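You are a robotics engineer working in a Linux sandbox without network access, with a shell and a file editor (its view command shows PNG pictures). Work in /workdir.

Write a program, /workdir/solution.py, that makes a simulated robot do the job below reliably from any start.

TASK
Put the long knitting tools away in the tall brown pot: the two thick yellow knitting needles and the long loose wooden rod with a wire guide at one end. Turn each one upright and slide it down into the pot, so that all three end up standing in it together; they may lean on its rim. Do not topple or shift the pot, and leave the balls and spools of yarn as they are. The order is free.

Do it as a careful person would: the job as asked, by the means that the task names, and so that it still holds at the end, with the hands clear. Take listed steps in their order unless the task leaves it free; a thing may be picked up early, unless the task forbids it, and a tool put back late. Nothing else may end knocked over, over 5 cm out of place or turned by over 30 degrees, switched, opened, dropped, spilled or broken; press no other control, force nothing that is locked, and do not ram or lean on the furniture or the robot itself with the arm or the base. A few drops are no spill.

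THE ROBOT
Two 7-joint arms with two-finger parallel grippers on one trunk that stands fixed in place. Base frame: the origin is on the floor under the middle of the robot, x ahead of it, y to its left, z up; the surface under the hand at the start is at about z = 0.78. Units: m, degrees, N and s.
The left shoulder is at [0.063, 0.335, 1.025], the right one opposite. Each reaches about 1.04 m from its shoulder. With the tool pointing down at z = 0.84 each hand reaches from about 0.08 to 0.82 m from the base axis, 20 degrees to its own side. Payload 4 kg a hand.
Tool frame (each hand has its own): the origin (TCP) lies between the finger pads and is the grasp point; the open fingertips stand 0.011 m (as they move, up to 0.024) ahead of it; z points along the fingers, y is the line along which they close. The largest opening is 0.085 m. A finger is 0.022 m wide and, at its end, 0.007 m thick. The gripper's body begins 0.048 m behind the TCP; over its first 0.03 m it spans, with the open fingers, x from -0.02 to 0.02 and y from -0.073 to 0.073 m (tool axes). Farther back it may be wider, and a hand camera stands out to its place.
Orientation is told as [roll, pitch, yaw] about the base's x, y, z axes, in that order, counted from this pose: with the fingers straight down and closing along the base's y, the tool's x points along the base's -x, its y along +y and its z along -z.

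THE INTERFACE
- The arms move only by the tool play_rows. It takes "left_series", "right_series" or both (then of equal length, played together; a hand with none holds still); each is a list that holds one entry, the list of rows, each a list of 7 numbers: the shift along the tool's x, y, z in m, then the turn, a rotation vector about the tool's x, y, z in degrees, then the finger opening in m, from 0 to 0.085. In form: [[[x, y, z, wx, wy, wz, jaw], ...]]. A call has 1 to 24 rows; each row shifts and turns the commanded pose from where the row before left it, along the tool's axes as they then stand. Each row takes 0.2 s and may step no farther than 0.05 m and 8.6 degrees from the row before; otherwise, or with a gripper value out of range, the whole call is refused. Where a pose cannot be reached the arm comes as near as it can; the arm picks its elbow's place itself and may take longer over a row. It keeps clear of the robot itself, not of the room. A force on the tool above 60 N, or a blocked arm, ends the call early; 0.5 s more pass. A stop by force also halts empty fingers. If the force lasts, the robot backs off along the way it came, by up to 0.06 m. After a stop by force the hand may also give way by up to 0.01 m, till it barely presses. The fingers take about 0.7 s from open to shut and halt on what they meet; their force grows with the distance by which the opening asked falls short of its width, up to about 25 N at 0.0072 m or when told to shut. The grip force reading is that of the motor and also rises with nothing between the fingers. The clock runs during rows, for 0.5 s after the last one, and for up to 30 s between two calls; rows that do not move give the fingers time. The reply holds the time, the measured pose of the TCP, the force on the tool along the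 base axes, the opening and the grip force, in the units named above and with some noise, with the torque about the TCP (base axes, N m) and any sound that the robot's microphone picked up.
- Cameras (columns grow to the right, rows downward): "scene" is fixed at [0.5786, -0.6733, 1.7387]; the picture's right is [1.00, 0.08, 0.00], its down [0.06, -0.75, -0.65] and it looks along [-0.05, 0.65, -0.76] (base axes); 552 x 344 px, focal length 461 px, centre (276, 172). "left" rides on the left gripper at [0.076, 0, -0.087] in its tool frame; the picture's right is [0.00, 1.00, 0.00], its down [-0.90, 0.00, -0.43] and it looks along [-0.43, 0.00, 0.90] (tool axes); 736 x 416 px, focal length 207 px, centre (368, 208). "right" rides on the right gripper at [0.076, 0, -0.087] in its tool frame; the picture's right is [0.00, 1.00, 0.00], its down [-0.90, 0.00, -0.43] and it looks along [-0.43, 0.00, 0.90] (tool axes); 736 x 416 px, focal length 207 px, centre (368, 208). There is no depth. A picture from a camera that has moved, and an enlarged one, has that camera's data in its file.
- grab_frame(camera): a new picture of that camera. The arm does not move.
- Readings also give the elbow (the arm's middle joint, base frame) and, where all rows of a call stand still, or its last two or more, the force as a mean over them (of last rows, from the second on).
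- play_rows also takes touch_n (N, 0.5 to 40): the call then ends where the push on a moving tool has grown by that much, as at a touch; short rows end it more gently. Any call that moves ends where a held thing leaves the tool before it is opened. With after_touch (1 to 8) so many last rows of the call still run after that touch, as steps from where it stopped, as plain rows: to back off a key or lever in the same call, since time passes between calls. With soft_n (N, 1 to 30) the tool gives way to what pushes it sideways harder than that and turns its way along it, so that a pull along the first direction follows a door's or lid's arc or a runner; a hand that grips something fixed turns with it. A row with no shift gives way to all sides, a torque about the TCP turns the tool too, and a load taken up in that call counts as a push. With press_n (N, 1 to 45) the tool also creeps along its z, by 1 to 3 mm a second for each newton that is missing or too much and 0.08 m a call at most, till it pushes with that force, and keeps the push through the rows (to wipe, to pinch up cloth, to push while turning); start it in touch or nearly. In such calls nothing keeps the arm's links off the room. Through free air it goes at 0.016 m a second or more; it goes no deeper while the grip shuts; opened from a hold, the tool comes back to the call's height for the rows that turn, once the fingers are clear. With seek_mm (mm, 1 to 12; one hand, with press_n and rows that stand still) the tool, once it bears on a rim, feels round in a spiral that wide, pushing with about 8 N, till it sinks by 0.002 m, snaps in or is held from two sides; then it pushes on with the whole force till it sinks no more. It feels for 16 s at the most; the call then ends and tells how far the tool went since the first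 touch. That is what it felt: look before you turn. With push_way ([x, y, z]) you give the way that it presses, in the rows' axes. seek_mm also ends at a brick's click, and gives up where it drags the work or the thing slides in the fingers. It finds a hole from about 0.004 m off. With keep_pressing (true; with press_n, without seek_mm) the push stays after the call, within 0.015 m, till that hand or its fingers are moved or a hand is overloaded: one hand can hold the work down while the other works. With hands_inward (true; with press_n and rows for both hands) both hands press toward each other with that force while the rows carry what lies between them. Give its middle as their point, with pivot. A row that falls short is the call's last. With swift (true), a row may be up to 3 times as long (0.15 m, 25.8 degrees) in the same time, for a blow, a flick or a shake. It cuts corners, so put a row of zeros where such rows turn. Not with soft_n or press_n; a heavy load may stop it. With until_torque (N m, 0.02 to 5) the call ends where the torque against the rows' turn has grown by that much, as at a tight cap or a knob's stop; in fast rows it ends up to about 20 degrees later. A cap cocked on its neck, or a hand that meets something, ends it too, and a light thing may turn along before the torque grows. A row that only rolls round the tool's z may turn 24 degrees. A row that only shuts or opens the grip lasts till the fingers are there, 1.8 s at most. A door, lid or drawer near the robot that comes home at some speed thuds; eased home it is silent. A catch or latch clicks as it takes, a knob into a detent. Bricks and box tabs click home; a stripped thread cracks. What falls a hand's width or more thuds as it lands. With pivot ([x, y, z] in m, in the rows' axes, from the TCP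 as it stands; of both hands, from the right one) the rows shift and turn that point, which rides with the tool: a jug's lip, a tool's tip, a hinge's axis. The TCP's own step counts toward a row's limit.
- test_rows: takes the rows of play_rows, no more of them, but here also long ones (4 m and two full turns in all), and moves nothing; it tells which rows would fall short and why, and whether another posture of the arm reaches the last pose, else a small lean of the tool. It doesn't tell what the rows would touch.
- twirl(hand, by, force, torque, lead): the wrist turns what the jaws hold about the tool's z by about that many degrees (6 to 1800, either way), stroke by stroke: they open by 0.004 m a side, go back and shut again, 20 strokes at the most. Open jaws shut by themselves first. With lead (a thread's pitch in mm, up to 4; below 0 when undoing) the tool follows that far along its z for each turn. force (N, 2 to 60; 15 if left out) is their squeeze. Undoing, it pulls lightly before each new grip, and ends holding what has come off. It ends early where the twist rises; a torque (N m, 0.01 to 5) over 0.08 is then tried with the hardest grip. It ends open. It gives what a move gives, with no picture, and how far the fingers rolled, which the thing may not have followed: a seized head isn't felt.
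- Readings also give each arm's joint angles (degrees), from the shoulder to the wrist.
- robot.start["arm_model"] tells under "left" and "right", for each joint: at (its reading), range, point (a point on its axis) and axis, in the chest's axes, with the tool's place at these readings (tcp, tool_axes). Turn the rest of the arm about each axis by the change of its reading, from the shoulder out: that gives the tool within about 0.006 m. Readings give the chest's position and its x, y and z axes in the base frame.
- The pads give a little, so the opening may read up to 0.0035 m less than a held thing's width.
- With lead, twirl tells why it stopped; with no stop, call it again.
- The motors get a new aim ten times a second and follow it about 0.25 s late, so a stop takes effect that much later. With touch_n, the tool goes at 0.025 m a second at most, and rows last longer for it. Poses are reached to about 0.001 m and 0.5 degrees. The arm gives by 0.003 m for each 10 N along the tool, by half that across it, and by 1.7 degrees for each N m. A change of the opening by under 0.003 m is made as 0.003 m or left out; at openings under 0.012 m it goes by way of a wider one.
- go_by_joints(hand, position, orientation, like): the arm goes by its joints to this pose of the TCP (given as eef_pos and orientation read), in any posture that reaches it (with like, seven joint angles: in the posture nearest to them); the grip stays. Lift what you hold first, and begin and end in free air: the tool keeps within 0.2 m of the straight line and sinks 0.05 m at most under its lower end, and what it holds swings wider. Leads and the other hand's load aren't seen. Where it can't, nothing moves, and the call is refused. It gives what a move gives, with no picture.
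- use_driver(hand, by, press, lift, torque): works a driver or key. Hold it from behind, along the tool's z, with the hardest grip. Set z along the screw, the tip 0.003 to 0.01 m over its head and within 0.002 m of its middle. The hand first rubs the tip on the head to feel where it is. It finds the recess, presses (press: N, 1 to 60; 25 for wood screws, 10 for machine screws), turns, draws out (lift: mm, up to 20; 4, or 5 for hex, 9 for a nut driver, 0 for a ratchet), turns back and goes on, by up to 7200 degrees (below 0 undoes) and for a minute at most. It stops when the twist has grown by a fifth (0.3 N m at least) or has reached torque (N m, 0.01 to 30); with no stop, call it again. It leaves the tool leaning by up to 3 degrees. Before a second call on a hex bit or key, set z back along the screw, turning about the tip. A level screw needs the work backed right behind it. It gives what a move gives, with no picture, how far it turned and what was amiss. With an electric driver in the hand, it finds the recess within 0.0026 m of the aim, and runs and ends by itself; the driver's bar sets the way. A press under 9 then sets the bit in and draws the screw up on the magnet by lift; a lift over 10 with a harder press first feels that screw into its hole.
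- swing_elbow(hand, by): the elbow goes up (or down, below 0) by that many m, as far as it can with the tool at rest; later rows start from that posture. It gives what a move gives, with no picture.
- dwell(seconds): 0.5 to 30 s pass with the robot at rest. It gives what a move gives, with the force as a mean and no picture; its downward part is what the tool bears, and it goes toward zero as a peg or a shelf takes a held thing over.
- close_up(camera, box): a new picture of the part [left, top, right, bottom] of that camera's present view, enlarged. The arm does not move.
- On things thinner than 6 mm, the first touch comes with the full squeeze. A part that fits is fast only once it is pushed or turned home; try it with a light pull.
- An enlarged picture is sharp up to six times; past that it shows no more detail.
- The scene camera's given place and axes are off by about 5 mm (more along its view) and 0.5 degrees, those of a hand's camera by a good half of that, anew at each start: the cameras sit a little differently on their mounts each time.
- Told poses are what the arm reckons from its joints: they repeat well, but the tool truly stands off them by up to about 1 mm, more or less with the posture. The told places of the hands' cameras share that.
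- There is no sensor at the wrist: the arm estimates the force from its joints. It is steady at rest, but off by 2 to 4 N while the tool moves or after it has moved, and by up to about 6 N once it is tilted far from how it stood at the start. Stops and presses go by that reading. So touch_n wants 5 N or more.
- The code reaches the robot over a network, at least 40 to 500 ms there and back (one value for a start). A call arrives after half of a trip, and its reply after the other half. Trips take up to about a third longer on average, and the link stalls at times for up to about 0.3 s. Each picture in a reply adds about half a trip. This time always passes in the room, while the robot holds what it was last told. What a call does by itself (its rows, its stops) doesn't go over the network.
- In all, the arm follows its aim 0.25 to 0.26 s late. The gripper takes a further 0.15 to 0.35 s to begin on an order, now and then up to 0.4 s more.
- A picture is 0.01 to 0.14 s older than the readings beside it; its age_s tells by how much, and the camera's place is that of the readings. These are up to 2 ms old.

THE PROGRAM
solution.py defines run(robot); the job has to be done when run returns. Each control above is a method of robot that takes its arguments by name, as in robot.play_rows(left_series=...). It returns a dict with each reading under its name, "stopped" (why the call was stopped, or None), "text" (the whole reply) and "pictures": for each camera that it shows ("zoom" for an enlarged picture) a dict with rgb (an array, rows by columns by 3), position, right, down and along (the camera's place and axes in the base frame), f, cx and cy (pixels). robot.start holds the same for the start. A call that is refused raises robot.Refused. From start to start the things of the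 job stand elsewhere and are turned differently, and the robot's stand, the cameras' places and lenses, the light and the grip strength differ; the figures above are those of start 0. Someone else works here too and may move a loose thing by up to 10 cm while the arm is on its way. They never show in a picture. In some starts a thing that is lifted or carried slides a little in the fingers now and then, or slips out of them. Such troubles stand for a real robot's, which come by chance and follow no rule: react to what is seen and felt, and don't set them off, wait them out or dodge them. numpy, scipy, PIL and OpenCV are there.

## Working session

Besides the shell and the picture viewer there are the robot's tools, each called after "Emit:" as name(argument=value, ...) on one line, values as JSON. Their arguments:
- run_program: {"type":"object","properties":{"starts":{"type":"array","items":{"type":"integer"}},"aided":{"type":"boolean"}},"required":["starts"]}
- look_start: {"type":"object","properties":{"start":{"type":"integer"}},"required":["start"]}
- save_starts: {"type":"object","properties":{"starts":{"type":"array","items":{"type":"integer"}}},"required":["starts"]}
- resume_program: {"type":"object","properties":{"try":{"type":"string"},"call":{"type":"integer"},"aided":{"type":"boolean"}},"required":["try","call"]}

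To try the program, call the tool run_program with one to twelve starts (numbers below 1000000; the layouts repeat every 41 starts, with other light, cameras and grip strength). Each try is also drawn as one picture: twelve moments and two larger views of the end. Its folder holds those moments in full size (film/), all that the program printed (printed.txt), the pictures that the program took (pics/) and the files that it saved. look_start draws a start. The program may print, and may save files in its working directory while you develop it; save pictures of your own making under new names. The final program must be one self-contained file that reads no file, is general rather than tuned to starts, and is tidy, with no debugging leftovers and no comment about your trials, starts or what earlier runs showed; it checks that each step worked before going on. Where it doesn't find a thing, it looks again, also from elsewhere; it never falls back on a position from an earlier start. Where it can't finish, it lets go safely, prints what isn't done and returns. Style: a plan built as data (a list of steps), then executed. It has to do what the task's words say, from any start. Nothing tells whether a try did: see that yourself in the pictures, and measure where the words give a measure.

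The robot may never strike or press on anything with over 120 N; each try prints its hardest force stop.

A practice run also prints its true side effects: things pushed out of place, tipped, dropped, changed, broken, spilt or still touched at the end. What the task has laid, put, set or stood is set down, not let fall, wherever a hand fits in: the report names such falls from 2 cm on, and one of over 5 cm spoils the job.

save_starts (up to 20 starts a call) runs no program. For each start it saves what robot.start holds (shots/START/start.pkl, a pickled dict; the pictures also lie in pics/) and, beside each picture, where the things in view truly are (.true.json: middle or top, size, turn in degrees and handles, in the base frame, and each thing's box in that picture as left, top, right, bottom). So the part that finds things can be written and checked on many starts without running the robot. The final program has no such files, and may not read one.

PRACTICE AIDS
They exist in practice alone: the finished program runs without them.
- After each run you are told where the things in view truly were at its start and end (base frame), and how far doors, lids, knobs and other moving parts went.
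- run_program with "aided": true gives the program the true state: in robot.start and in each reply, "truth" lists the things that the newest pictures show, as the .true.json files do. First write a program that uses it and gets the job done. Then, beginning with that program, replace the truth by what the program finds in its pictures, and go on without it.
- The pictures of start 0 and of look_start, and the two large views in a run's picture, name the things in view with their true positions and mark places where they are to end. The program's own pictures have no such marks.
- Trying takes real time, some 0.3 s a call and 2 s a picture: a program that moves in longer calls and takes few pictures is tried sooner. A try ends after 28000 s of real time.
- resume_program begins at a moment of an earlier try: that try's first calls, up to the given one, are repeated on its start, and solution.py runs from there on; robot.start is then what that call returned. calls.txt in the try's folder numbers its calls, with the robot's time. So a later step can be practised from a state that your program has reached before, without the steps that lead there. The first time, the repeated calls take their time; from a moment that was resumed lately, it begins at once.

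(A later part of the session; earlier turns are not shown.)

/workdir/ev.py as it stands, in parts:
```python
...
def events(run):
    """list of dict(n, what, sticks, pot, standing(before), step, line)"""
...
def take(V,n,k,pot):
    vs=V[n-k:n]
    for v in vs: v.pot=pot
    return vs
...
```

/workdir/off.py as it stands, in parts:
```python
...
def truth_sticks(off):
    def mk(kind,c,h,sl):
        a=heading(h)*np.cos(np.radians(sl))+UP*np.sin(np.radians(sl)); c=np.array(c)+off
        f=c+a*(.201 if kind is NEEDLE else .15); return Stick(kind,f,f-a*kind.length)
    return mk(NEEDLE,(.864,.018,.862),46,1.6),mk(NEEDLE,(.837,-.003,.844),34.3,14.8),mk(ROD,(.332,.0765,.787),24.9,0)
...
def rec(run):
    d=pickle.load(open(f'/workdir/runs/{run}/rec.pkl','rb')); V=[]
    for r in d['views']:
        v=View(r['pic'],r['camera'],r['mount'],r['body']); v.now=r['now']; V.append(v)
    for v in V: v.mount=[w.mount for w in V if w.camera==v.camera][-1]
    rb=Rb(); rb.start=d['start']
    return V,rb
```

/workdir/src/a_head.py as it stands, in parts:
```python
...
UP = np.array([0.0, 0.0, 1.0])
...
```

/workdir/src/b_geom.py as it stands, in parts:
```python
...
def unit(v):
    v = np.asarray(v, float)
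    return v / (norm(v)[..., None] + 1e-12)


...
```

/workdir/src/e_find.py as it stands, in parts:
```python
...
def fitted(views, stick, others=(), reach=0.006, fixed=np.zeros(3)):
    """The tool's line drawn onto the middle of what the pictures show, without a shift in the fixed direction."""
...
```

Emit:
run_program(starts=[49,50,51,52,53,54,55,56,57,58,59,60], aided=true)

```text
start 49: the program ran to its end; ended at 364 s after 209 calls; force stops 0; side effects: none; picture: runs/019_start49/film.png
truly, at the start (base frame, m): thick knitting needle middle [0.864, 0.018, 0.862], turned 137.0 degrees; needle pot middle [0.44, -0.16, 0.88], turned -90.0 degrees; thick knitting needle middle [0.837, -0.003, 0.844], turned -48.0 degrees; thread-guide mast middle [0.326, 0.084, 0.785], turned -65.0 degrees
truly, at the end (base frame, m): thick knitting needle middle [0.468, -0.182, 0.979], turned -113.0 degrees; needle pot middle [0.44, -0.16, 0.88], turned -90.0 degrees; thick knitting needle middle [0.405, -0.156, 0.98], turned 72.0 degrees; thread-guide mast middle [0.441, -0.14, 0.941], turned 9.0 degrees
truly, parts that move: kitchen scale tare button slides from 0 (shut) to 2 (open) mm: -0 at the start, -0 to -0 on the way, -0 at the end; lever of the button press turns from 0 (shut) to 62 (open) degrees: -0 at the start, -0 to -0 on the way, -0 at the end
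FAULT pot 1
All three tools stand in the pot.

start 50: the program ran to its end; ended at 411 s after 196 calls; force stops 0; side effects: none; picture: runs/019_start50/film.png
truly, at the start (base frame, m): thick knitting needle middle [0.864, -0.082, 0.862], turned 137.0 degrees; needle pot middle [0.44, -0.26, 0.88], turned -90.0 degrees; thick knitting needle middle [0.837, -0.103, 0.844], turned -48.0 degrees; thread-guide mast middle [0.326, -0.016, 0.785], turned -65.0 degrees
truly, at the end (base frame, m): thick knitting needle middle [0.466, -0.281, 0.974], turned -141.0 degrees; needle pot middle [0.44, -0.26, 0.88], turned -90.0 degrees; thick knitting needle middle [0.472, -0.276, 0.979], turned 22.0 degrees; thread-guide mast middle [0.429, -0.247, 0.94], turned 43.0 degrees; lever of the button press middle [0.543, 0.632, 1.087], turned to -0.0 degrees (shut 0.0, open 62.0)
truly, parts that move: row key of the counter slides from 0 (shut) to 2 (open) mm: -0 at the start, -0 to -0 on the way, -0 at the end; ram of the button press slides from 0 (shut) to 48 (open) mm: 0 at the start, 0 to 0 on the way, 0 at the end; kitchen scale tare button slides from 0 (shut) to 2 (open) mm: -0 at the start, -0 to -0 on the way, -0 at the end; lever of the button press turns from 0 (shut) to 62 (open) degrees: -0 at the start, -0 to -0 on the way, -0 at the end
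FAULT pot 2
All three tools stand in the pot.

start 51: the program ran to its end; ended at 373 s after 192 calls; force stops 0; side effects: none; picture: runs/019_start51/film.png
truly, at the start (base frame, m): thick knitting needle middle [0.914, -0.082, 0.862], turned 137.0 degrees; needle pot middle [0.49, -0.26, 0.88], turned -90.0 degrees; thick knitting needle middle [0.887, -0.103, 0.844], turned -48.0 degrees; thread-guide mast middle [0.376, -0.016, 0.785], turned -65.0 degrees
truly, at the end (base frame, m): thick knitting needle middle [0.518, -0.283, 0.979], turned -142.0 degrees; needle pot middle [0.49, -0.26, 0.88], turned -90.0 degrees; thick knitting needle middle [0.457, -0.272, 0.979], turned 54.0 degrees; thread-guide mast middle [0.487, -0.238, 0.942], turned 29.0 degrees; lever of the button press middle [0.593, 0.632, 1.087], turned to -0.0 degrees (shut 0.0, open 62.0)
truly, parts that move: row key of the counter slides from 0 (shut) to 2 (open) mm: -0 at the start, -0 to -0 on the way, -0 at the end; zero key of the counter slides from 0 (shut) to 2 (open) mm: -0 at the start, -0 to -0 on the way, -0 at the end; ram of the button press slides from 0 (shut) to 48 (open) mm: 0 at the start, 0 to 0 on the way, 0 at the end; kitchen scale tare button slides from 0 (shut) to 2 (open) mm: -0 at the start, -0 to -0 on the way, -0 at the end; lever of the button press turns from 0 (shut) to 62 (open) degrees: -0 at the start, -0 to -0 on the way, -0 at the end
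FAULT hover 2
All three tools stand in the pot.

start 52: the program ran to its end; ended at 581 s after 328 calls; force stops 0; side effects: needle pot tipped; needle pot was pushed out of place; needle yellow is still touched; picture: runs/019_start52/film.png
truly, at the start (base frame, m): thick knitting needle middle [0.964, 0.118, 0.862], turned 137.0 degrees; needle pot middle [0.54, -0.06, 0.88], turned -90.0 degrees; thick knitting needle middle [0.937, 0.097, 0.844], turned -48.0 degrees; thread-guide mast middle [0.426, 0.184, 0.785], turned -65.0 degrees
truly, at the end (base frame, m): thick knitting needle middle [0.31, 0.068, 0.782], turned -22.0 degrees; needle pot middle [0.43, 0.014, 0.824], turned -113.0 degrees; thick knitting needle middle [0.317, 0.073, 0.783], turned -133.0 degrees; thread-guide mast middle [0.434, 0.169, 0.788], turned 107.0 degrees
truly, parts that move: kitchen scale tare button slides from 0 (shut) to 2 (open) mm: -0 at the start, -0 to -0 on the way, -0 at the end; window handle turns from 0 (shut) to 90 (open) degrees: 0 at the start, 0 to 0 on the way, 0 at the end
FAULT hover 0
Setback: the knitting needle slipped out of the right hand.
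Setback: not all of the tools were found.
Setback: not all of the tools were found.
Setback: the knitting needle has moved.
Setback: the pot was not found.
Setback: the pot was not found.
REFUSED right [ 26.0618  54.6749  -8.6576  52.7024  87.8101  66.9194 -23.8314] [ 39.5329  70.7816 -12.0608  46.2471 129.7424  58.0306 -34.3613]
Setback: no grasp on the knitting needle was found.
Setback: the pot was not found.
Setback: the pot was not found.
Setback: the pot was not found.
Setback: the pot was not found.
Setback: the pot was not found.
Not done: a knitting needle is not in the pot.
Not done: a wooden rod is not in the pot.

start 53: the program ran to its end; ended at 353 s after 195 calls; force stops 0; side effects: none; picture: runs/019_start53/film.png
truly, at the start (base frame, m): thick knitting needle middle [0.864, -0.032, 0.862], turned 137.0 degrees; needle pot middle [0.44, -0.21, 0.88], turned -90.0 degrees; thick knitting needle middle [0.837, -0.053, 0.844], turned -48.0 degrees; thread-guide mast middle [0.326, 0.034, 0.785], turned -65.0 degrees; ball of ladder ribbon middle [0.613, 0.054, 0.833], turned 75.0 degrees
truly, at the end (base frame, m): thick knitting needle middle [0.466, -0.231, 0.973], turned -128.0 degrees; needle pot middle [0.44, -0.21, 0.88], turned -90.0 degrees; thick knitting needle middle [0.406, -0.211, 0.976], turned 9.0 degrees; thread-guide mast middle [0.424, -0.227, 0.944], turned -6.0 degrees
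truly, parts that move: kitchen scale tare button slides from 0 (shut) to 2 (open) mm: -0 at the start, -0 to -0 on the way, -0 at the end; ram of the button press slides from 0 (shut) to 48 (open) mm: 0 at the start, 0 to 0 on the way, 0 at the end; lever of the button press turns from 0 (shut) to 62 (open) degrees: -0 at the start, -0 to -0 on the way, -0 at the end
FAULT early 2
All three tools stand in the pot.

start 54: the program ran to its end; ended at 314 s after 192 calls; force stops 0; side effects: none; picture: runs/019_start54/film.png
truly, at the start (base frame, m): thick knitting needle middle [0.864, 0.018, 0.862], turned 137.0 degrees; needle pot middle [0.44, -0.16, 0.88], turned -90.0 degrees; thick knitting needle middle [0.837, -0.003, 0.844], turned -48.0 degrees; thread-guide mast middle [0.326, 0.084, 0.785], turned -65.0 degrees
truly, at the end (base frame, m): thick knitting needle middle [0.472, -0.175, 0.98], turned -52.0 degrees; needle pot middle [0.44, -0.16, 0.88], turned -90.0 degrees; thick knitting needle middle [0.413, -0.181, 0.975], turned 51.0 degrees; thread-guide mast middle [0.424, -0.172, 0.941], turned -6.0 degrees; lever of the button press middle [0.543, 0.732, 1.087], turned to -0.0 degrees (shut 0.0, open 62.0)
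truly, parts that move: kitchen scale tare button slides from 0 (shut) to 2 (open) mm: -0 at the start, -0 to -0 on the way, -0 at the end; lever of the button press turns from 0 (shut) to 62 (open) degrees: -0 at the start, -0 to -0 on the way, -0 at the end
FAULT early 2
All three tools stand in the pot.

start 55: the program ran to its end; ended at 396 s after 237 calls; force stops 0; side effects: none; picture: runs/019_start55/film.png
truly, at the start (base frame, m): thick knitting needle middle [0.914, 0.018, 0.862], turned 137.0 degrees; needle pot middle [0.49, -0.16, 0.88], turned -90.0 degrees; thick knitting needle middle [0.887, -0.003, 0.844], turned -48.0 degrees; thread-guide mast middle [0.376, 0.084, 0.785], turned -65.0 degrees
truly, at the end (base frame, m): thick knitting needle middle [0.514, -0.186, 0.978], turned -126.0 degrees; needle pot middle [0.49, -0.16, 0.88], turned -90.0 degrees; thick knitting needle middle [0.457, -0.172, 0.979], turned 63.0 degrees; thread-guide mast middle [0.496, -0.139, 0.939], turned -24.0 degrees
truly, parts that move: kitchen scale tare button slides from 0 (shut) to 2 (open) mm: -0 at the start, -0 to -0 on the way, -0 at the end; lever of the button press turns from 0 (shut) to 62 (open) degrees: -0 at the start, -0 to -0 on the way, -0 at the end
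FAULT target 2
Setback: the wooden rod has moved.
All three tools stand in the pot.

start 56: the program ran to its end; ended at 406 s after 236 calls; force stops 0; side effects: none; picture: runs/019_start56/film.png
truly, at the start (base frame, m): thick knitting needle middle [0.864, 0.018, 0.862], turned 137.0 degrees; needle pot middle [0.44, -0.16, 0.88], turned -90.0 degrees; thick knitting needle middle [0.837, -0.003, 0.844], turned -48.0 degrees; thread-guide mast middle [0.326, 0.084, 0.785], turned -65.0 degrees; ball of ladder ribbon middle [0.613, 0.104, 0.833], turned 75.0 degrees
truly, at the end (base frame, m): thick knitting needle middle [0.473, -0.172, 0.979], turned -53.0 degrees; needle pot middle [0.44, -0.16, 0.88], turned -90.0 degrees; thick knitting needle middle [0.406, -0.16, 0.976], turned 61.0 degrees; thread-guide mast middle [0.437, -0.152, 0.943], turned 9.0 degrees
truly, parts that move: kitchen scale tare button slides from 0 (shut) to 2 (open) mm: -0 at the start, -0 to -0 on the way, -0 at the end; lever of the button press turns from 0 (shut) to 62 (open) degrees: -0 at the start, -0 to -0 on the way, -0 at the end
FAULT target 0
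Setback: the knitting needle has moved.
All three tools stand in the pot.

start 57: the program ran to its end; ended at 347 s after 208 calls; force stops 0; side effects: none; picture: runs/019_start57/film.png
truly, at the start (base frame, m): thick knitting needle middle [0.864, -0.032, 0.862], turned 137.0 degrees; needle pot middle [0.44, -0.21, 0.88], turned -90.0 degrees; thick knitting needle middle [0.837, -0.053, 0.844], turned -48.0 degrees; thread-guide mast middle [0.326, 0.034, 0.785], turned -65.0 degrees; ball of ladder ribbon middle [0.613, 0.054, 0.833], turned 75.0 degrees
truly, at the end (base frame, m): thick knitting needle middle [0.468, -0.232, 0.979], turned -127.0 degrees; needle pot middle [0.44, -0.21, 0.88], turned -90.0 degrees; thick knitting needle middle [0.413, -0.233, 0.979], turned 69.0 degrees; thread-guide mast middle [0.416, -0.196, 0.939], turned 10.0 degrees
truly, parts that move: kitchen scale tare button slides from 0 (shut) to 2 (open) mm: -0 at the start, -0 to -0 on the way, -0 at the end; ram of the button press slides from 0 (shut) to 48 (open) mm: 0 at the start, 0 to 0 on the way, 0 at the end; lever of the button press turns from 0 (shut) to 62 (open) degrees: -0 at the start, -0 to -0 on the way, -0 at the end
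FAULT pot 1
All three tools stand in the pot.

start 58: the program ran to its end; ended at 414 s after 241 calls; force stops 0; side effects: none; picture: runs/019_start58/film.png
truly, at the start (base frame, m): thick knitting needle middle [0.864, -0.032, 0.862], turned 137.0 degrees; needle pot middle [0.44, -0.21, 0.88], turned -90.0 degrees; thick knitting needle middle [0.837, -0.053, 0.844], turned -48.0 degrees; thread-guide mast middle [0.326, 0.034, 0.785], turned -65.0 degrees; ball of ladder ribbon middle [0.613, 0.054, 0.833], turned 75.0 degrees
truly, at the end (base frame, m): thick knitting needle middle [0.466, -0.234, 0.979], turned -128.0 degrees; needle pot middle [0.44, -0.21, 0.88], turned -90.0 degrees; thick knitting needle middle [0.408, -0.225, 0.979], turned 9.0 degrees; thread-guide mast middle [0.426, -0.186, 0.94], turned -5.0 degrees; lever of the button press middle [0.543, 0.682, 1.087], turned to -0.0 degrees (shut 0.0, open 62.0); ram of the button press middle [0.6, 0.705, 0.961], slid to 0.0 (shut 0.0, open 0.048)
truly, parts that move: kitchen scale tare button slides from 0 (shut) to 2 (open) mm: -0 at the start, -0 to -0 on the way, -0 at the end; lever of the button press turns from 0 (shut) to 62 (open) degrees: -0 at the start, -0 to -0 on the way, -0 at the end; ram of the button press slides from 0 (shut) to 48 (open) mm: 0 at the start, 0 to 0 on the way, 0 at the end
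FAULT target 2
Setback: the wooden rod has moved.
All three tools stand in the pot.

start 59: the program ran to its end; ended at 345 s after 194 calls; force stops 0; side effects: none; picture: runs/019_start59/film.png
truly, at the start (base frame, m): thick knitting needle middle [0.864, 0.018, 0.862], turned 137.0 degrees; needle pot middle [0.44, -0.16, 0.88], turned -90.0 degrees; thick knitting needle middle [0.837, -0.003, 0.844], turned -48.0 degrees; thread-guide mast middle [0.326, 0.084, 0.785], turned -65.0 degrees; ball of ladder ribbon middle [0.613, 0.104, 0.833], turned 75.0 degrees
truly, at the end (base frame, m): thick knitting needle middle [0.468, -0.183, 0.979], turned -113.0 degrees; needle pot middle [0.44, -0.16, 0.88], turned -90.0 degrees; thick knitting needle middle [0.413, -0.182, 0.975], turned 57.0 degrees; thread-guide mast middle [0.437, -0.137, 0.941], turned 11.0 degrees; lever of the button press middle [0.543, 0.732, 1.087], turned to -0.0 degrees (shut 0.0, open 62.0)
truly, parts that move: kitchen scale tare button slides from 0 (shut) to 2 (open) mm: -0 at the start, -0 to -0 on the way, -0 at the end; lever of the button press turns from 0 (shut) to 62 (open) degrees: -0 at the start, -0 to -0 on the way, -0 at the end
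FAULT early 0
All three tools stand in the pot.

start 60: the program ran to its end; ended at 618 s after 323 calls; force stops 0; side effects: none; picture: runs/019_start60/film.png
truly, at the start (base frame, m): thick knitting needle middle [0.964, 0.068, 0.862], turned 137.0 degrees; needle pot middle [0.54, -0.11, 0.88], turned -90.0 degrees; thick knitting needle middle [0.937, 0.047, 0.844], turned -48.0 degrees; thread-guide mast middle [0.426, 0.134, 0.785], turned -65.0 degrees
truly, at the end (base frame, m): thick knitting needle middle [0.574, -0.121, 0.979], turned -113.0 degrees; needle pot middle [0.54, -0.11, 0.88], turned -90.0 degrees; thick knitting needle middle [0.555, -0.141, 0.974], turned 68.0 degrees; thread-guide mast middle [0.517, -0.103, 0.94], turned 69.0 degrees; lever of the button press middle [0.643, 0.782, 1.087], turned to -0.0 degrees (shut 0.0, open 62.0)
truly, parts that move: lever of the button press turns from 0 (shut) to 62 (open) degrees: -0 at the start, -0 to -0 on the way, -0 at the end; kitchen scale tare button slides from 0 (shut) to 2 (open) mm: -0 at the start, -0 to -0 on the way, -0 at the end
FAULT pot 1
Setback: the right hand met something near the knitting needle.
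Setback: the right hand met something near the knitting needle.
REFUSED left [  -2.984    26.3671   -8.8509   95.5947  -61.2473   91.8788 -104.1987] [  -9.9681   44.1342  -11.9018  123.3895 -104.1946   85.4576  -99.1973]
All three tools stand in the pot.
```

```bash
cd /workdir && cat > lg2.sh <<'E'
#!/bin/bash
for d in "$@"; do echo "== $d"; grep -v -e "pot score" -e "\] pot " -e marks $d/log.txt | grep -v "STEP [^c]" | grep -v "STEP c[ao]" | sed 's/stopped in row.*\[/STOP [/' | cut -c1-250; done
E
chmod +x lg2.sh; ./lg2.sh runs/019_start52 | head -60; ./lg2.sh runs/019_start60 | grep -v guesses| sed -n '14,45p'; ./lg2.sh runs/019_start51 | grep -A12 "FAULT NOW"
```

```text
== runs/019_start52
[0 cpu 0] FAULT hover 0
[6 cpu 7] knitting needle guesses 111 excess [0.63 0.4 ]
[6 cpu 10] wooden rod guesses 88 excess [ 0.5   0.07 -0.26  0.11]
[6 cpu 10] wooden rod guesses 88 excess [0.5  0.07 0.08]
[6 cpu 10] lying <kni foot [1.105 0.263 0.87 ] top [ 0.837 -0.012  0.857] h -134 el -2> <kni foot [1.1   0.207 0.898] top [ 0.793 -0.     0.797] h -146 el -15> <woo foot [0.577 0.242 0.788] top [0.286 0.107 0.787] h -155 el -0>
[6 cpu 10] STEP choose 24.0
[6 cpu 13] grasp right (45, 1, 0.05)  down 0.68 own 0.39 total 0.72 [ 11.0175  47.1762  -0.1496  69.3582 -50.4108  32.5061  70.8753]
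[9 cpu 16] knitting needle guesses 34 excess [0.66 0.62]
[9 cpu 16] close <kni foot [ 0.834 -0.014  0.854] top [1.102 0.261 0.866] h 46 el 2> <kni foot [ 0.786 -0.001  0.79 ] top [1.094 0.204 0.894] h 34 el 16>
[9 cpu 20] grasp right (45, 1, 0.03)  down 0.68 own 0.45 total 0.51 [  8.8341  44.9632  -1.9335  74.5847 -52.6027  30.838   75.328 ]
[10 cpu 20] recheck 0.8 [-0.0059 -0.0068 -0.0003] [-0.0066 -0.0062 -0.0003]
[10 cpu 20] left [ 0.0012 -0.0012  0.0007] 0.006532592372477106
[10 cpu 20] width 0.0068
[10 cpu 20] FAULT NOW hover 88.7
[10 cpu 20] SETBACK the knitting needle slipped out of the right hand
[14 cpu 24] knitting needle guesses 12 excess [0.5  0.15]
[14 cpu 25] wooden rod guesses 22 excess [0.07]
[14 cpu 25] lying <kni foot [1.098 0.206 0.902] top [ 0.791 -0.001  0.798] h -146 el -16> <kni foot [0.31  0.112 0.795] top [0.655 0.28  0.788] h 26 el -1>
[17 cpu 26] standing [0, 0]
[17 cpu 26] SETBACK not all of the tools were found
[21 cpu 30] knitting needle guesses 15 excess [0.56 0.04]
[21 cpu 32] wooden rod guesses 28 excess [ 0.14 -0.19 -0.3   0.27]
[21 cpu 32] wooden rod guesses 28 excess [ 0.14 -0.04 -0.03]
[21 cpu 32] wooden rod guesses 28 excess [0.14 0.02]
[21 cpu 32] lying <kni foot [1.097 0.204 0.9  ] top [ 0.789 -0.002  0.797] h -146 el -15> <kni foot [0.634 0.267 0.792] top [0.285 0.106 0.789] h -155 el -0>
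[24 cpu 32] standing [0, 0]
[24 cpu 32] SETBACK not all of the tools were found
[28 cpu 34] knitting needle guesses 12 excess [0.47 0.09]
[28 cpu 35] wooden rod guesses 25 excess [0.03]
[28 cpu 35] lying <kni foot [1.093 0.201 0.899] top [ 0.786 -0.005  0.796] h -146 el -16> <kni foot [0.633 0.265 0.792] top [0.283 0.107 0.789] h -156 el -1>
[31 cpu 36] standing [0, 0]
[31 cpu 36] STEP choose 224.6
[31 cpu 39] grasp right (25, 1, 0.09)  down 0.76 own 0.33 total 0.7 [ 26.4863  46.5317  11.9464  69.2975 -36.454   28.9795  39.1996]
[34 cpu 40] knitting needle guesses 14 excess [0.71 0.03]
[34 cpu 40] close <kni foot [ 0.778 -0.007  0.792] top [1.087 0.198 0.893] h 34 el 15> <kni foot [0.573 0.231 0.785] top [0.224 0.071 0.779] h -155 el -1>
[34 cpu 43] grasp right (25, 1, 0.05) low down 0.69 own 2.79 total 2.94 [  0.664   50.1344  -7.2382  62.6433 -45.3009  50.7635  51.6676]
[35 cpu 44] recheck 0.85 [-0.0003  0.0004  0.0002] [ 0.0003 -0.0004 -0.0002]
[35 cpu 44] stopped right 267.6 STOP [-0.1, -1.5, 3.4]
[35 cpu 44] left [-0.0029 -0.0074  0.0032] 0.02469773326120203
[35 cpu 44] width 0.0068
[38 cpu 45] knitting needle guesses 17 excess [0.57]
[38 cpu 45] held <kni foot [ 0.547 -0.061  1.021] top [ 0.54  -0.061  1.405] h 178 el 89> [ 0.0053  0.0002 -0.0139] [-0.0027  0.0005 -0.014 ]
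[38 cpu 46] way in [-0.018  0.006  0.785] [ 0.002 -0.002  0.98 ] [ 0.0287 -0.0104  0.98  ] room 0.015026334038989727 0.005 0.08
[39 cpu 46] glance 0.89 [-0.0004  0.0001 -0.003 ] [ 0.0008  0.0001 -0.0031]
[40 cpu 46] glance 0.9 [ 0.0004 -0.0001  0.0035] [ 0.0004 -0.0001  0.0025]
[40 cpu 46] stopped right 313.3 STOP [0.5, -2.7, 3.4]
[40 cpu 46] down [-0.0187  0.0049  0.7882]
[44 cpu 47] knitting needle guesses 67 excess [0.49 0.47]
[44 cpu 47] knitting needle guesses 67 excess [0.49]
[44 cpu 47] standing <kni foot [ 0.546 -0.049  0.8  ] top [ 0.476 -0.035  1.178] h 169 el 79> [1, 0]
[44 cpu 47] STEP choose 328.3
[44 cpu 52] grasp right (0, -1, 0.03) low down 1.0 own 2.6 total 3.2 [ 44.4764  28.5918 -31.697   93.7996  17.3302  61.8347 123.4372]
[47 cpu 52] knitting needle guesses 4 excess [0.07 0.  ]
[47 cpu 52] knitting needle guesses 4 excess [0.15]
[47 cpu 52] close <kni foot [0.671 0.252 0.798] top [0.306 0.133 0.788] h -162 el -1>
[47 cpu 56] grasp right (0, -1, 0.09) low down 1.0 own 2.34 total 3.16 [ 43.9353  44.5716 -27.6047  62.1979  20.6016  76.5143 128.9746]
[48 cpu 56] recheck 0.39 [0.0816 0.0303 0.0022] [0.0828 0.0266 0.0022]
[48 cpu 56] SETBACK the knitting needle has moved
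[52 cpu 57] SETBACK the pot was not found
[15 cpu 21] glance 0.9 [-0.0001 -0.      0.0005] [ 0.0003  0.     -0.0005]
[15 cpu 21] stopped right 119.6 STOP [2.2, -0.5, 2.1]
[15 cpu 21] down [-0.0197  0.0047  0.7813]
[19 cpu 21] standing <kni foot [ 0.524 -0.105  0.797] top [ 0.624 -0.134  1.167] h -16 el 74> [1, 0]
[19 cpu 21] STEP choose 136.4
[19 cpu 24] grasp right (25, 1, 0.05) low down 0.68 own 3.35 total 3.79 [ -3.2969  49.4806  -6.3053  60.4378 -45.5497  56.2237  53.4269]
[22 cpu 26] close <kni foot [ 0.779 -0.054  0.783] top [1.084 0.148 0.898] h 33 el 17>
[22 cpu 29] grasp right (25, 1, 0.03) low down 0.72 own 3.0 total 4.02 [  7.918   39.5897   5.483   83.7677 -60.1591  38.3988  71.1344]
[23 cpu 29] recheck 0.84 [-0.0019 -0.0022 -0.0011] [-0.0025 -0.0015 -0.0009]
[23 cpu 29] stopped right 178.6 STOP [2.6, -0.1, 1.5]
[23 cpu 29] left [-0.0102 -0.0122  0.0127] 0.03566001090041214
[23 cpu 29] SETBACK the right hand met something near the knitting needle
[27 cpu 34] lying <kni foot [ 0.781 -0.053  0.799] top [1.091 0.151 0.9  ] h 33 el 15> <woo foot [0.578 0.191 0.792] top [0.287 0.056 0.792] h -155 el 0>
[30 cpu 36] standing <kni foot [ 0.525 -0.108  0.794] top [ 0.62  -0.139  1.165] h -18 el 75> [1, 0]
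[30 cpu 36] STEP choose 229.8
[30 cpu 39] grasp right (25, 1, 0.135)  down 0.69 own 2.16 total 2.84 [ 43.3718  47.731   20.7108  65.2517  15.6759  28.8728 -10.3142]
[33 cpu 40] close <kni foot [ 0.785 -0.052  0.798] top [1.095 0.155 0.89 ] h 34 el 14>
[33 cpu 44] grasp right (35, 1, 0.09)  down 0.59 own 3.41 total 3.91 [ -5.5635  51.0961 -13.3139  67.978  -54.1021  42.4228  64.0668]
[34 cpu 45] recheck 0.88 [-0.0095 -0.0023 -0.0007] [-0.0061 -0.0062 -0.0029]
[34 cpu 45] stopped right 280.5 STOP [1.2, -1.1, -0.5]
[34 cpu 45] left [-0.007  -0.0131  0.0105] 0.02566905862223317
[34 cpu 45] SETBACK the right hand met something near the knitting needle
[38 cpu 48] lying <kni foot [ 0.78  -0.054  0.792] top [1.086 0.152 0.897] h 34 el 16> <woo foot [0.575 0.194 0.788] top [0.284 0.06  0.786] h -155 el -0>
[41 cpu 50] standing <kni foot [ 0.522 -0.106  0.791] top [ 0.617 -0.135  1.162] h -17 el 75> [1, 0]
[41 cpu 50] STEP choose 328.6
[41 cpu 52] grasp left (25, 1, 0.11)  down 0.68 own 2.12 total 2.89 [  37.8582   45.339     3.5529   68.5359   46.3118   36.6178 -103.1619]
[44 cpu 53] close <kni foot [ 0.79  -0.049  0.799] top [1.099 0.156 0.898] h 34 el 15>
[44 cpu 57] grasp right (35, 1, 0.11)  down 0.58 own 4.36 total 4.89 [ -4.0683  53.571  -13.1033  63.4216 -53.6139  42.5349  62.4699]
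[45 cpu 57] recheck 0.85 [0.0008 0.0034 0.0018] [0.0027 0.0013 0.0006]
[45 cpu 57] stopped right 380.8 STOP [1.7, -1.1, 0.9]
[45 cpu 57] left [ 0.0002 -0.0032  0.0037] 0.015476362567708945
[45 cpu 57] width 0.0068
[36 cpu 41] FAULT NOW hover 297.1
[39 cpu 42] wooden rod guesses 15 excess [0.16]
[39 cpu 42] held <woo foot [ 0.491 -0.272  1.036] top [ 0.491 -0.258  1.355] h 90 el 88> [ 0.     -0.0102  0.0011] [-0.      0.0044 -0.0002]
[39 cpu 43] way in [ 0.022 -0.006  0.785] [0.018 0.014 0.98 ] [0.0047 0.0266 0.98  ] room 0.005033254106015214 0.004292021996452437 0.04417306509133917
[40 cpu 43] glance 0.77 [ 0.0003 -0.0016 -0.0154] [ 0.0003 -0.0025 -0.0143]
[41 cpu 43] glance 0.74 [ 0.      0.0019 -0.0007] [-0.      0.      0.0005]
[41 cpu 43] stopped left 340.2 STOP [-1.8, -1.5, -3.7]
[41 cpu 43] down [ 0.0211 -0.0051  0.7914]
[45 cpu 44] knitting needle guesses 90 excess [0.49 0.48 0.01]
[45 cpu 44] knitting needle guesses 90 excess [0.49 0.48]
[45 cpu 45] wooden rod guesses 17 excess [0.39]
[45 cpu 45] standing <kni foot [ 0.479 -0.251  0.8  ] top [ 0.558 -0.313  1.17 ] h -38 el 75> <kni foot [ 0.504 -0.239  0.803] top [ 0.411 -0.303  1.17 ] h -145 el 73> <woo foot [ 0.496 -0.273  0.785] top [ 0.462 -0.217  1.099] h 121 el 78> [2, 1]
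[45 cpu 45] END 372.7
```

View /workdir/runs/019_start52/film.png

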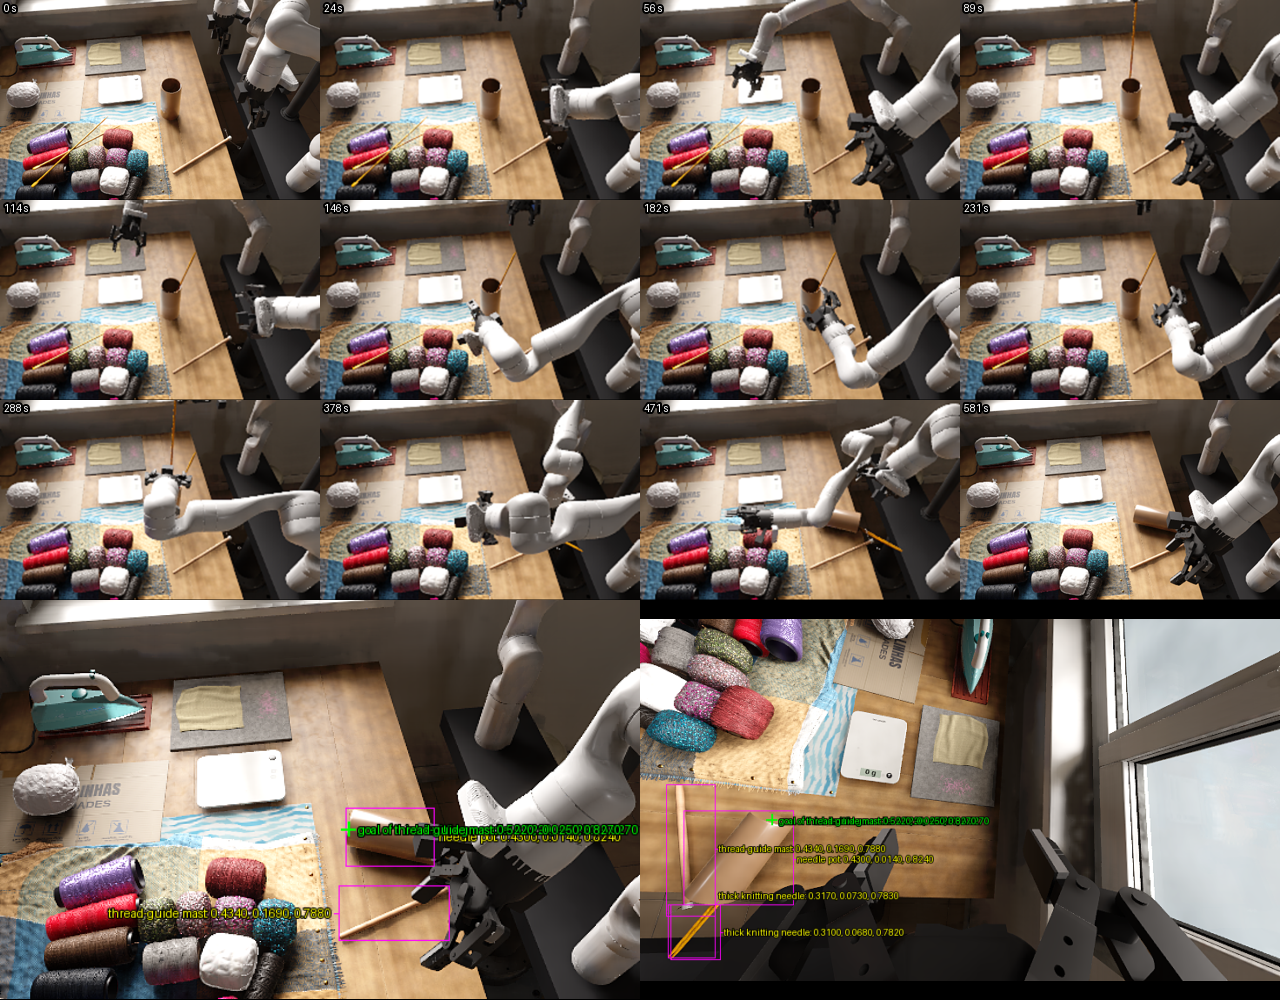

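```bash
cd /workdir && cat > t49.py <<'E'
# accuracy of the close estimate at the grasp: close only / + survey views / + recheck view
from ev import *
import sys
rows={0:[],1:[],2:[]}
for run in sorted(os.listdir('runs')):
    if run[:3] not in sys.argv[1:] or not os.path.exists(f'runs/{run}/rec.pkl'): continue
    txt=open(f'runs/{run}/log.txt').read()
    if 'slipped' in txt or 'FAULT target' in txt: continue
    V,rb=rec(run); E=events(run)
    off=np.round((E[0]['pot']-(.44,-.16,0))/.05)*.05; T=truth_sticks(off); sv=None; out=[]
    for i,e in enumerate(E):
        if e['what']=='lying': sv=take(V,e['n'],6 if e['n']==6 else 4,e['pot']); sl=e['sticks']
        if e['what']=='close' and i+1<len(E) and E[i+1]['what']=='recheck':
            vs=take(V,e['n'],3,e['pot']); rv=take(V,E[i+1]['n'],1,e['pot']); k=len(e['standing'])
            s=min(e['sticks'],key=T[k].offset); oth=[x for x in sl if x is not min(sl,key=T[k].offset)]
            g=T[k].top-0.07*T[k].axis
            def err(s):
                p=s.foot+((g-s.foot)@s.axis)*s.axis-g; return [p@unit(np.cross(UP,T[k].axis)),p[2]]
            a=fitted(vs+sv,s,oth); b=fitted(vs+sv+rv,a,oth); c=fitted(vs+rv,s,oth)
            r=np.array([err(x) for x in (min(sl,key=T[k].offset),s,a,b,c)])*1000
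            rows[k].append(r)
            if k==1: print(run,off[:2],*[np.round(x,1) for x in r])
for k in rows:
    r=np.array(rows[k]); print(k,len(r),'mean',r.mean(0).round(1).tolist(),'\n  sd',r.std(0).round(1).tolist(),'\n  max',np.abs(r-np.median(r,(0,1))).max(0).round(1).tolist())
E
timeout 570 python3 t49.py 016 017 019
```

```text
016_start12 [-0.   -0.05] [-1.7  0.7] [-5.  -7.8] [-1.9  0.6] [-1.9  0.6] [-5.8 -8.6]
016_start17 [ 0.   -0.05] [-1.8  0.9] [-1.3 -2.4] [-1.5 -1.2] [-1.4 -1.7] [-1.5 -1.8]
016_start18 [-0. -0.] [-0.8  0.9] [-0.8 -1.7] [-0.8 -1.5] [-0.8 -1.5] [-0.7 -1.7]
016_start20 [0.   0.05] [ 0.1 -3.8] [-1.3 -8.8] [-0.3 -4.7] [-0.9 -3.8] [-1.6 -7.9]
016_start20 [0.   0.05] [-1.3 -5.4] [-1.3 -6.2] [-1.  -5.6] [-0.6 -3.7] [ 1.2 -0.1]
016_start21 [-0. -0.] [-2.2  0.4] [0.7 2.2] [-2.9 -1.9] [-2.9 -2.2] [0.5 3. ]
016_start22 [-0.  -0.1] [-1.  -0.6] [-0.9 -1.8] [-0.8 -1.8] [-0.8 -1.8] [-0.8 -2.9]
016_start23 [-0.  0.] [-2.6 -0.1] [-3.6 -4.8] [-3.  -3.1] [-3.  -3.1] [-4.3 -6.3]
016_start9 [ 0.  -0.1] [-4.2  1.3] [-2.3 -1.1] [-2.8 -0.2] [-2.8 -0.3] [-2.5 -1.1]
017_start20 [0.   0.05] [-0.3 -3.4] [-0.5 -4.5] [-0.2 -3.7] [-0.2 -3.7] [-0.6 -4.6]
017_start21 [ 0. -0.] [-2. -4.] [-1.7 -2.7] [-2.6 -4.2] [-2.6 -3.7] [-0.5  0.9]
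017_start24 [0. 0.] [-3.1  1.4] [-1.1  0.9] [-2.2 -1. ] [-2.2 -1. ] [0.1 2.2]
017_start25 [0.   0.05] [-0.1 -1.7] [-0.4 -1.9] [-0.2 -1.9] [-0.2 -1.9] [ 0.4 -0.4]
017_start26 [0. 0.] [ -2.2 -11.9] [2.  1.4] [-0.7 -6.2] [-0.8 -4.6] [2.9 2.4]
017_start27 [ 0.   -0.05] [-0.4 -3.7] [ 0.1 -2.2] [ 0.1 -3.3] [ 0.  -2.9] [ 0.2 -1.8]
017_start28 [0.   0.05] [-0.5 -1.3] [-0.3 -0.3] [-0.6 -1.7] [-0.4 -2. ] [ 0.3 -1.2]
017_start29 [ 0.05 -0.05] [-0.6 -0.9] [-1.8 -4.8] [-0.2 -1.9] [-0.2 -1.9] [-1.9 -5.1]
019_start49 [0. 0.] [-2.9  0.3] [-0.8  0.5] [-2.2 -1.1] [-2.2 -1.2] [-0.6  1.4]
019_start50 [ 0.  -0.1] [-2.7  2.1] [-2.6 -2.8] [-2.3 -1.1] [-2.2 -1.4] [-2.5 -2.7]
019_start51 [ 0.05 -0.1 ] [-3.6  2.2] [-3.7 -4.6] [-3.1 -0.1] [-3.1 -0.1] [-4.  -4.1]
019_start53 [ 0.   -0.05] [-0.9  0.9] [-1.4 -3. ] [-0.9  0. ] [-1.2  0. ] [-1.5 -2.7]
019_start54 [ 0. -0.] [ 0.5 -1.4] [-2.3 -4.4] [-0.3 -1.4] [-0.2 -1.7] [-2.4 -5.1]
019_start57 [ 0.   -0.05] [-1.4 -0.1] [ 0.8 -0.5] [-0.6 -2.1] [-0.6 -2. ] [2.8 4. ]
019_start59 [0. 0.] [-0.1 -0.2] [ 0.4 -0.8] [-0.2 -2.1] [-0.2 -2. ] [1.1 0.5]
019_start60 [0.1  0.05] [-4.7  0.6] [-4.5 -6.9] [-4.  -3.2] [-3.7 -3.3] [-3.7 -3.6]
019_start60 [0.1  0.05] [-4.1  4.2] [-3.2  0.6] [-3.6  1.2] [-3.1 -0.4] [-3.1 -0.4]
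019_start60 [0.1  0.05] [-4.6 -1. ] [-2.7  1.5] [-3.9  3.6] [-3.3  1.7] [-3.3  1.9]
0 24 mean [[-1.2, -0.3], [-0.8, -1.7], [-0.9, -1.1], [-0.9, -1.1], [-0.8, -1.5]] 
  sd [[1.2, 1.3], [1.1, 0.8], [1.1, 0.9], [1.1, 0.9], [1.1, 0.7]] 
  max [[2.8, 2.8], [1.8, 2.0], [2.4, 2.0], [2.3, 2.0], [2.3, 1.5]]
1 27 mean [[-1.8, -0.9], [-1.5, -2.5], [-1.6, -1.8], [-1.5, -1.8], [-1.2, -1.7]] 
  sd [[1.5, 3.0], [1.6, 2.9], [1.3, 2.0], [1.2, 1.5], [2.1, 3.2]] 
  max [[3.4, 10.3], [3.7, 7.1], [2.7, 5.3], [2.4, 3.4], [4.5, 6.9]]
2 25 mean [[0.2, 2.0], [-0.6, 0.7], [-0.4, 1.4], [-0.6, 1.2], [-0.7, 0.6]] 
  sd [[0.9, 1.7], [0.8, 1.0], [0.8, 1.4], [0.8, 1.4], [0.8, 1.0]] 
  max [[2.0, 4.9], [2.0, 2.9], [1.8, 3.5], [2.0, 3.5], [2.0, 2.7]]
```

```bash
cd /workdir && grep -h "\] width " runs/01[3-9]_*/log.txt | awk '{print $5}' | sort -g | uniq -c; for r in runs/01[6-9]_*; do awk '/knitting needle guesses/{l=$0} /\] lying/{print l; exit}' $r/log.txt; done | sed 's/.*excess//' | tr '\n' ' '
```

```text
      3 0.0063
      2 0.0064
      1 0.0065
      7 0.0066
     33 0.0067
     44 0.0068
     19 0.0069
     15 0.0127
     18 0.0128
      5 0.0129
      1 0.013
      2 0.0131
      9 0.0132
      4 0.0133
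 [0.64 0.47]  [0.48 0.23]  [0.62 0.39]  [0.6  0.33]  [0.5  0.28]  [0.55 0.29]  [0.61 0.35]  [0.67 0.38]  [0.59 0.35]  [0.51 0.26]  [0.64 0.44]  [0.68 0.51]  [0.54]  [0.65 0.51]  [0.67 0.49]  [0.62 0.38]  [0.66 0.51]  [0.66 0.43]  [0.65 0.43]  [0.52 0.31]  [0.66 0.46]  [0.6  0.31]  [0.58 0.31]  [0.59 0.3 ]  [0.63 0.45]  [0.58 0.41]  [0.62 0.46]  [0.63 0.4 ]  [0.57 0.25]  [0.64 0.47]  [0.62 0.36]  [0.61 0.31]  [0.68 0.46]  [0.55 0.3 ]  [0.59 0.33]  [0.53 0.3 ] 
```

```bash
cd /workdir && python3 - <<'E'
import re,glob,numpy as np,collections
R=collections.defaultdict(list)
for f in sorted(glob.glob('runs/01[6-9]_*/log.txt')):
    if 'start52' in f: continue
    last={}; first={}
    for l in open(f):
        m=re.match(r'\[\d+ cpu \d+\] (knitting needle|wooden rod) guesses \d+ excess \[(.*)\]',l)
        if m:
            v=[float(x) for x in m[2].split()]; last[m[1]]=v; first.setdefault(m[1],v)
        m=re.match(r'\[\d+ cpu \d+\] (standing|held|close|lying)',l)
        if m:
            for k,v in last.items():
                R[m[1],k]+=[(x,f[5:16]) for x in (v if (m[1],k[0])not in(('close','w'),('lying','w')) else v[:1])]
                if len(first[k])>len(v): R[m[1],k,'false'].append((min(first[k]),f[5:16]))
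            last={}; first={}
for k,v in sorted(R.items()):
    v.sort(reverse=len(k)==3); print(k,len(v),np.median([x for x,_ in v]),v[:7])
E
```

```text
('close', 'knitting needle') 128 0.63 [(0.01, '018_start44'), (0.34, '018_start48'), (0.35, '018_start44'), (0.37, '018_start44'), (0.38, '016_start17'), (0.45, '016_start22'), (0.46, '019_start59')]
('close', 'knitting needle', 'false') 7 0.0 [(0.15, '018_start44'), (0.09, '017_start20'), (0.08, '018_start41'), (0.0, '016_start20'), (-0.07, '018_start44'), (-0.18, '018_start44'), (-0.18, '016_start17')]
('close', 'wooden rod') 41 0.56 [(0.24, '016_start20'), (0.42, '016_start9/'), (0.47, '017_start29'), (0.48, '017_start20'), (0.48, '017_start27'), (0.49, '019_start60'), (0.5, '019_start50')]
('close', 'wooden rod', 'false') 2 0.14500000000000002 [(0.22, '016_start20'), (0.07, '016_start22')]
('held', 'knitting needle') 72 0.56 [(0.49, '016_start20'), (0.5, '018_start43'), (0.5, '019_start60'), (0.5, '019_start60'), (0.51, '017_start25'), (0.51, '017_start26'), (0.52, '016_start18')]
('held', 'wooden rod') 38 0.4 [(0.02, '016_start22'), (0.05, '017_start20'), (0.08, '017_start27'), (0.15, '016_start17'), (0.16, '019_start51'), (0.17, '018_start47'), (0.2, '019_start55')]
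('lying', 'knitting needle') 100 0.47 [(0.15, '018_start44'), (0.22, '018_start44'), (0.23, '016_start17'), (0.23, '018_start44'), (0.24, '018_start44'), (0.24, '018_start44'), (0.25, '017_start26')]
('lying', 'knitting needle', 'false') 7 -0.05 [(0.25, '019_start60'), (0.21, '019_start60'), (-0.03, '018_start44'), (-0.05, '018_start46'), (-0.05, '018_start44'), (-0.18, '019_start53'), (-0.18, '016_start17')]
('lying', 'wooden rod') 73 0.46 [(0.04, '016_start20'), (0.18, '016_start20'), (0.19, '016_start20'), (0.19, '016_start22'), (0.21, '018_start41'), (0.24, '018_start41'), (0.25, '017_start27')]
('lying', 'wooden rod', 'false') 36 0.04 [(0.2, '017_start28'), (0.16, '016_start12'), (0.15, '018_start41'), (0.12, '019_start49'), (0.12, '018_start43'), (0.07, '018_start41'), (0.07, '017_start20')]
('standing', 'knitting needle') 234 0.5 [(0.22, '016_start17'), (0.25, '016_start18'), (0.26, '016_start18'), (0.26, '019_start50'), (0.28, '017_start20'), (0.28, '017_start21'), (0.3, '016_start18')]
('standing', 'knitting needle', 'false') 9 0.03 [(0.08, '016_start20'), (0.07, '017_start25'), (0.04, '017_start28'), (0.04, '017_start27'), (0.03, '017_start21'), (0.02, '018_start43'), (0.01, '019_start54')]
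('standing', 'wooden rod') 38 0.34 [(-0.35, '017_start21'), (0.0, '016_start20'), (0.06, '019_start58'), (0.08, '016_start18'), (0.2, '016_start9/'), (0.21, '017_start27'), (0.21, '017_start28')]
('standing', 'wooden rod', 'false') 6 0.1 [(0.28, '018_start44'), (0.18, '019_start60'), (0.1, '019_start49'), (0.1, '016_start20'), (0.01, '017_start25'), (-0.35, '019_start58')]
```

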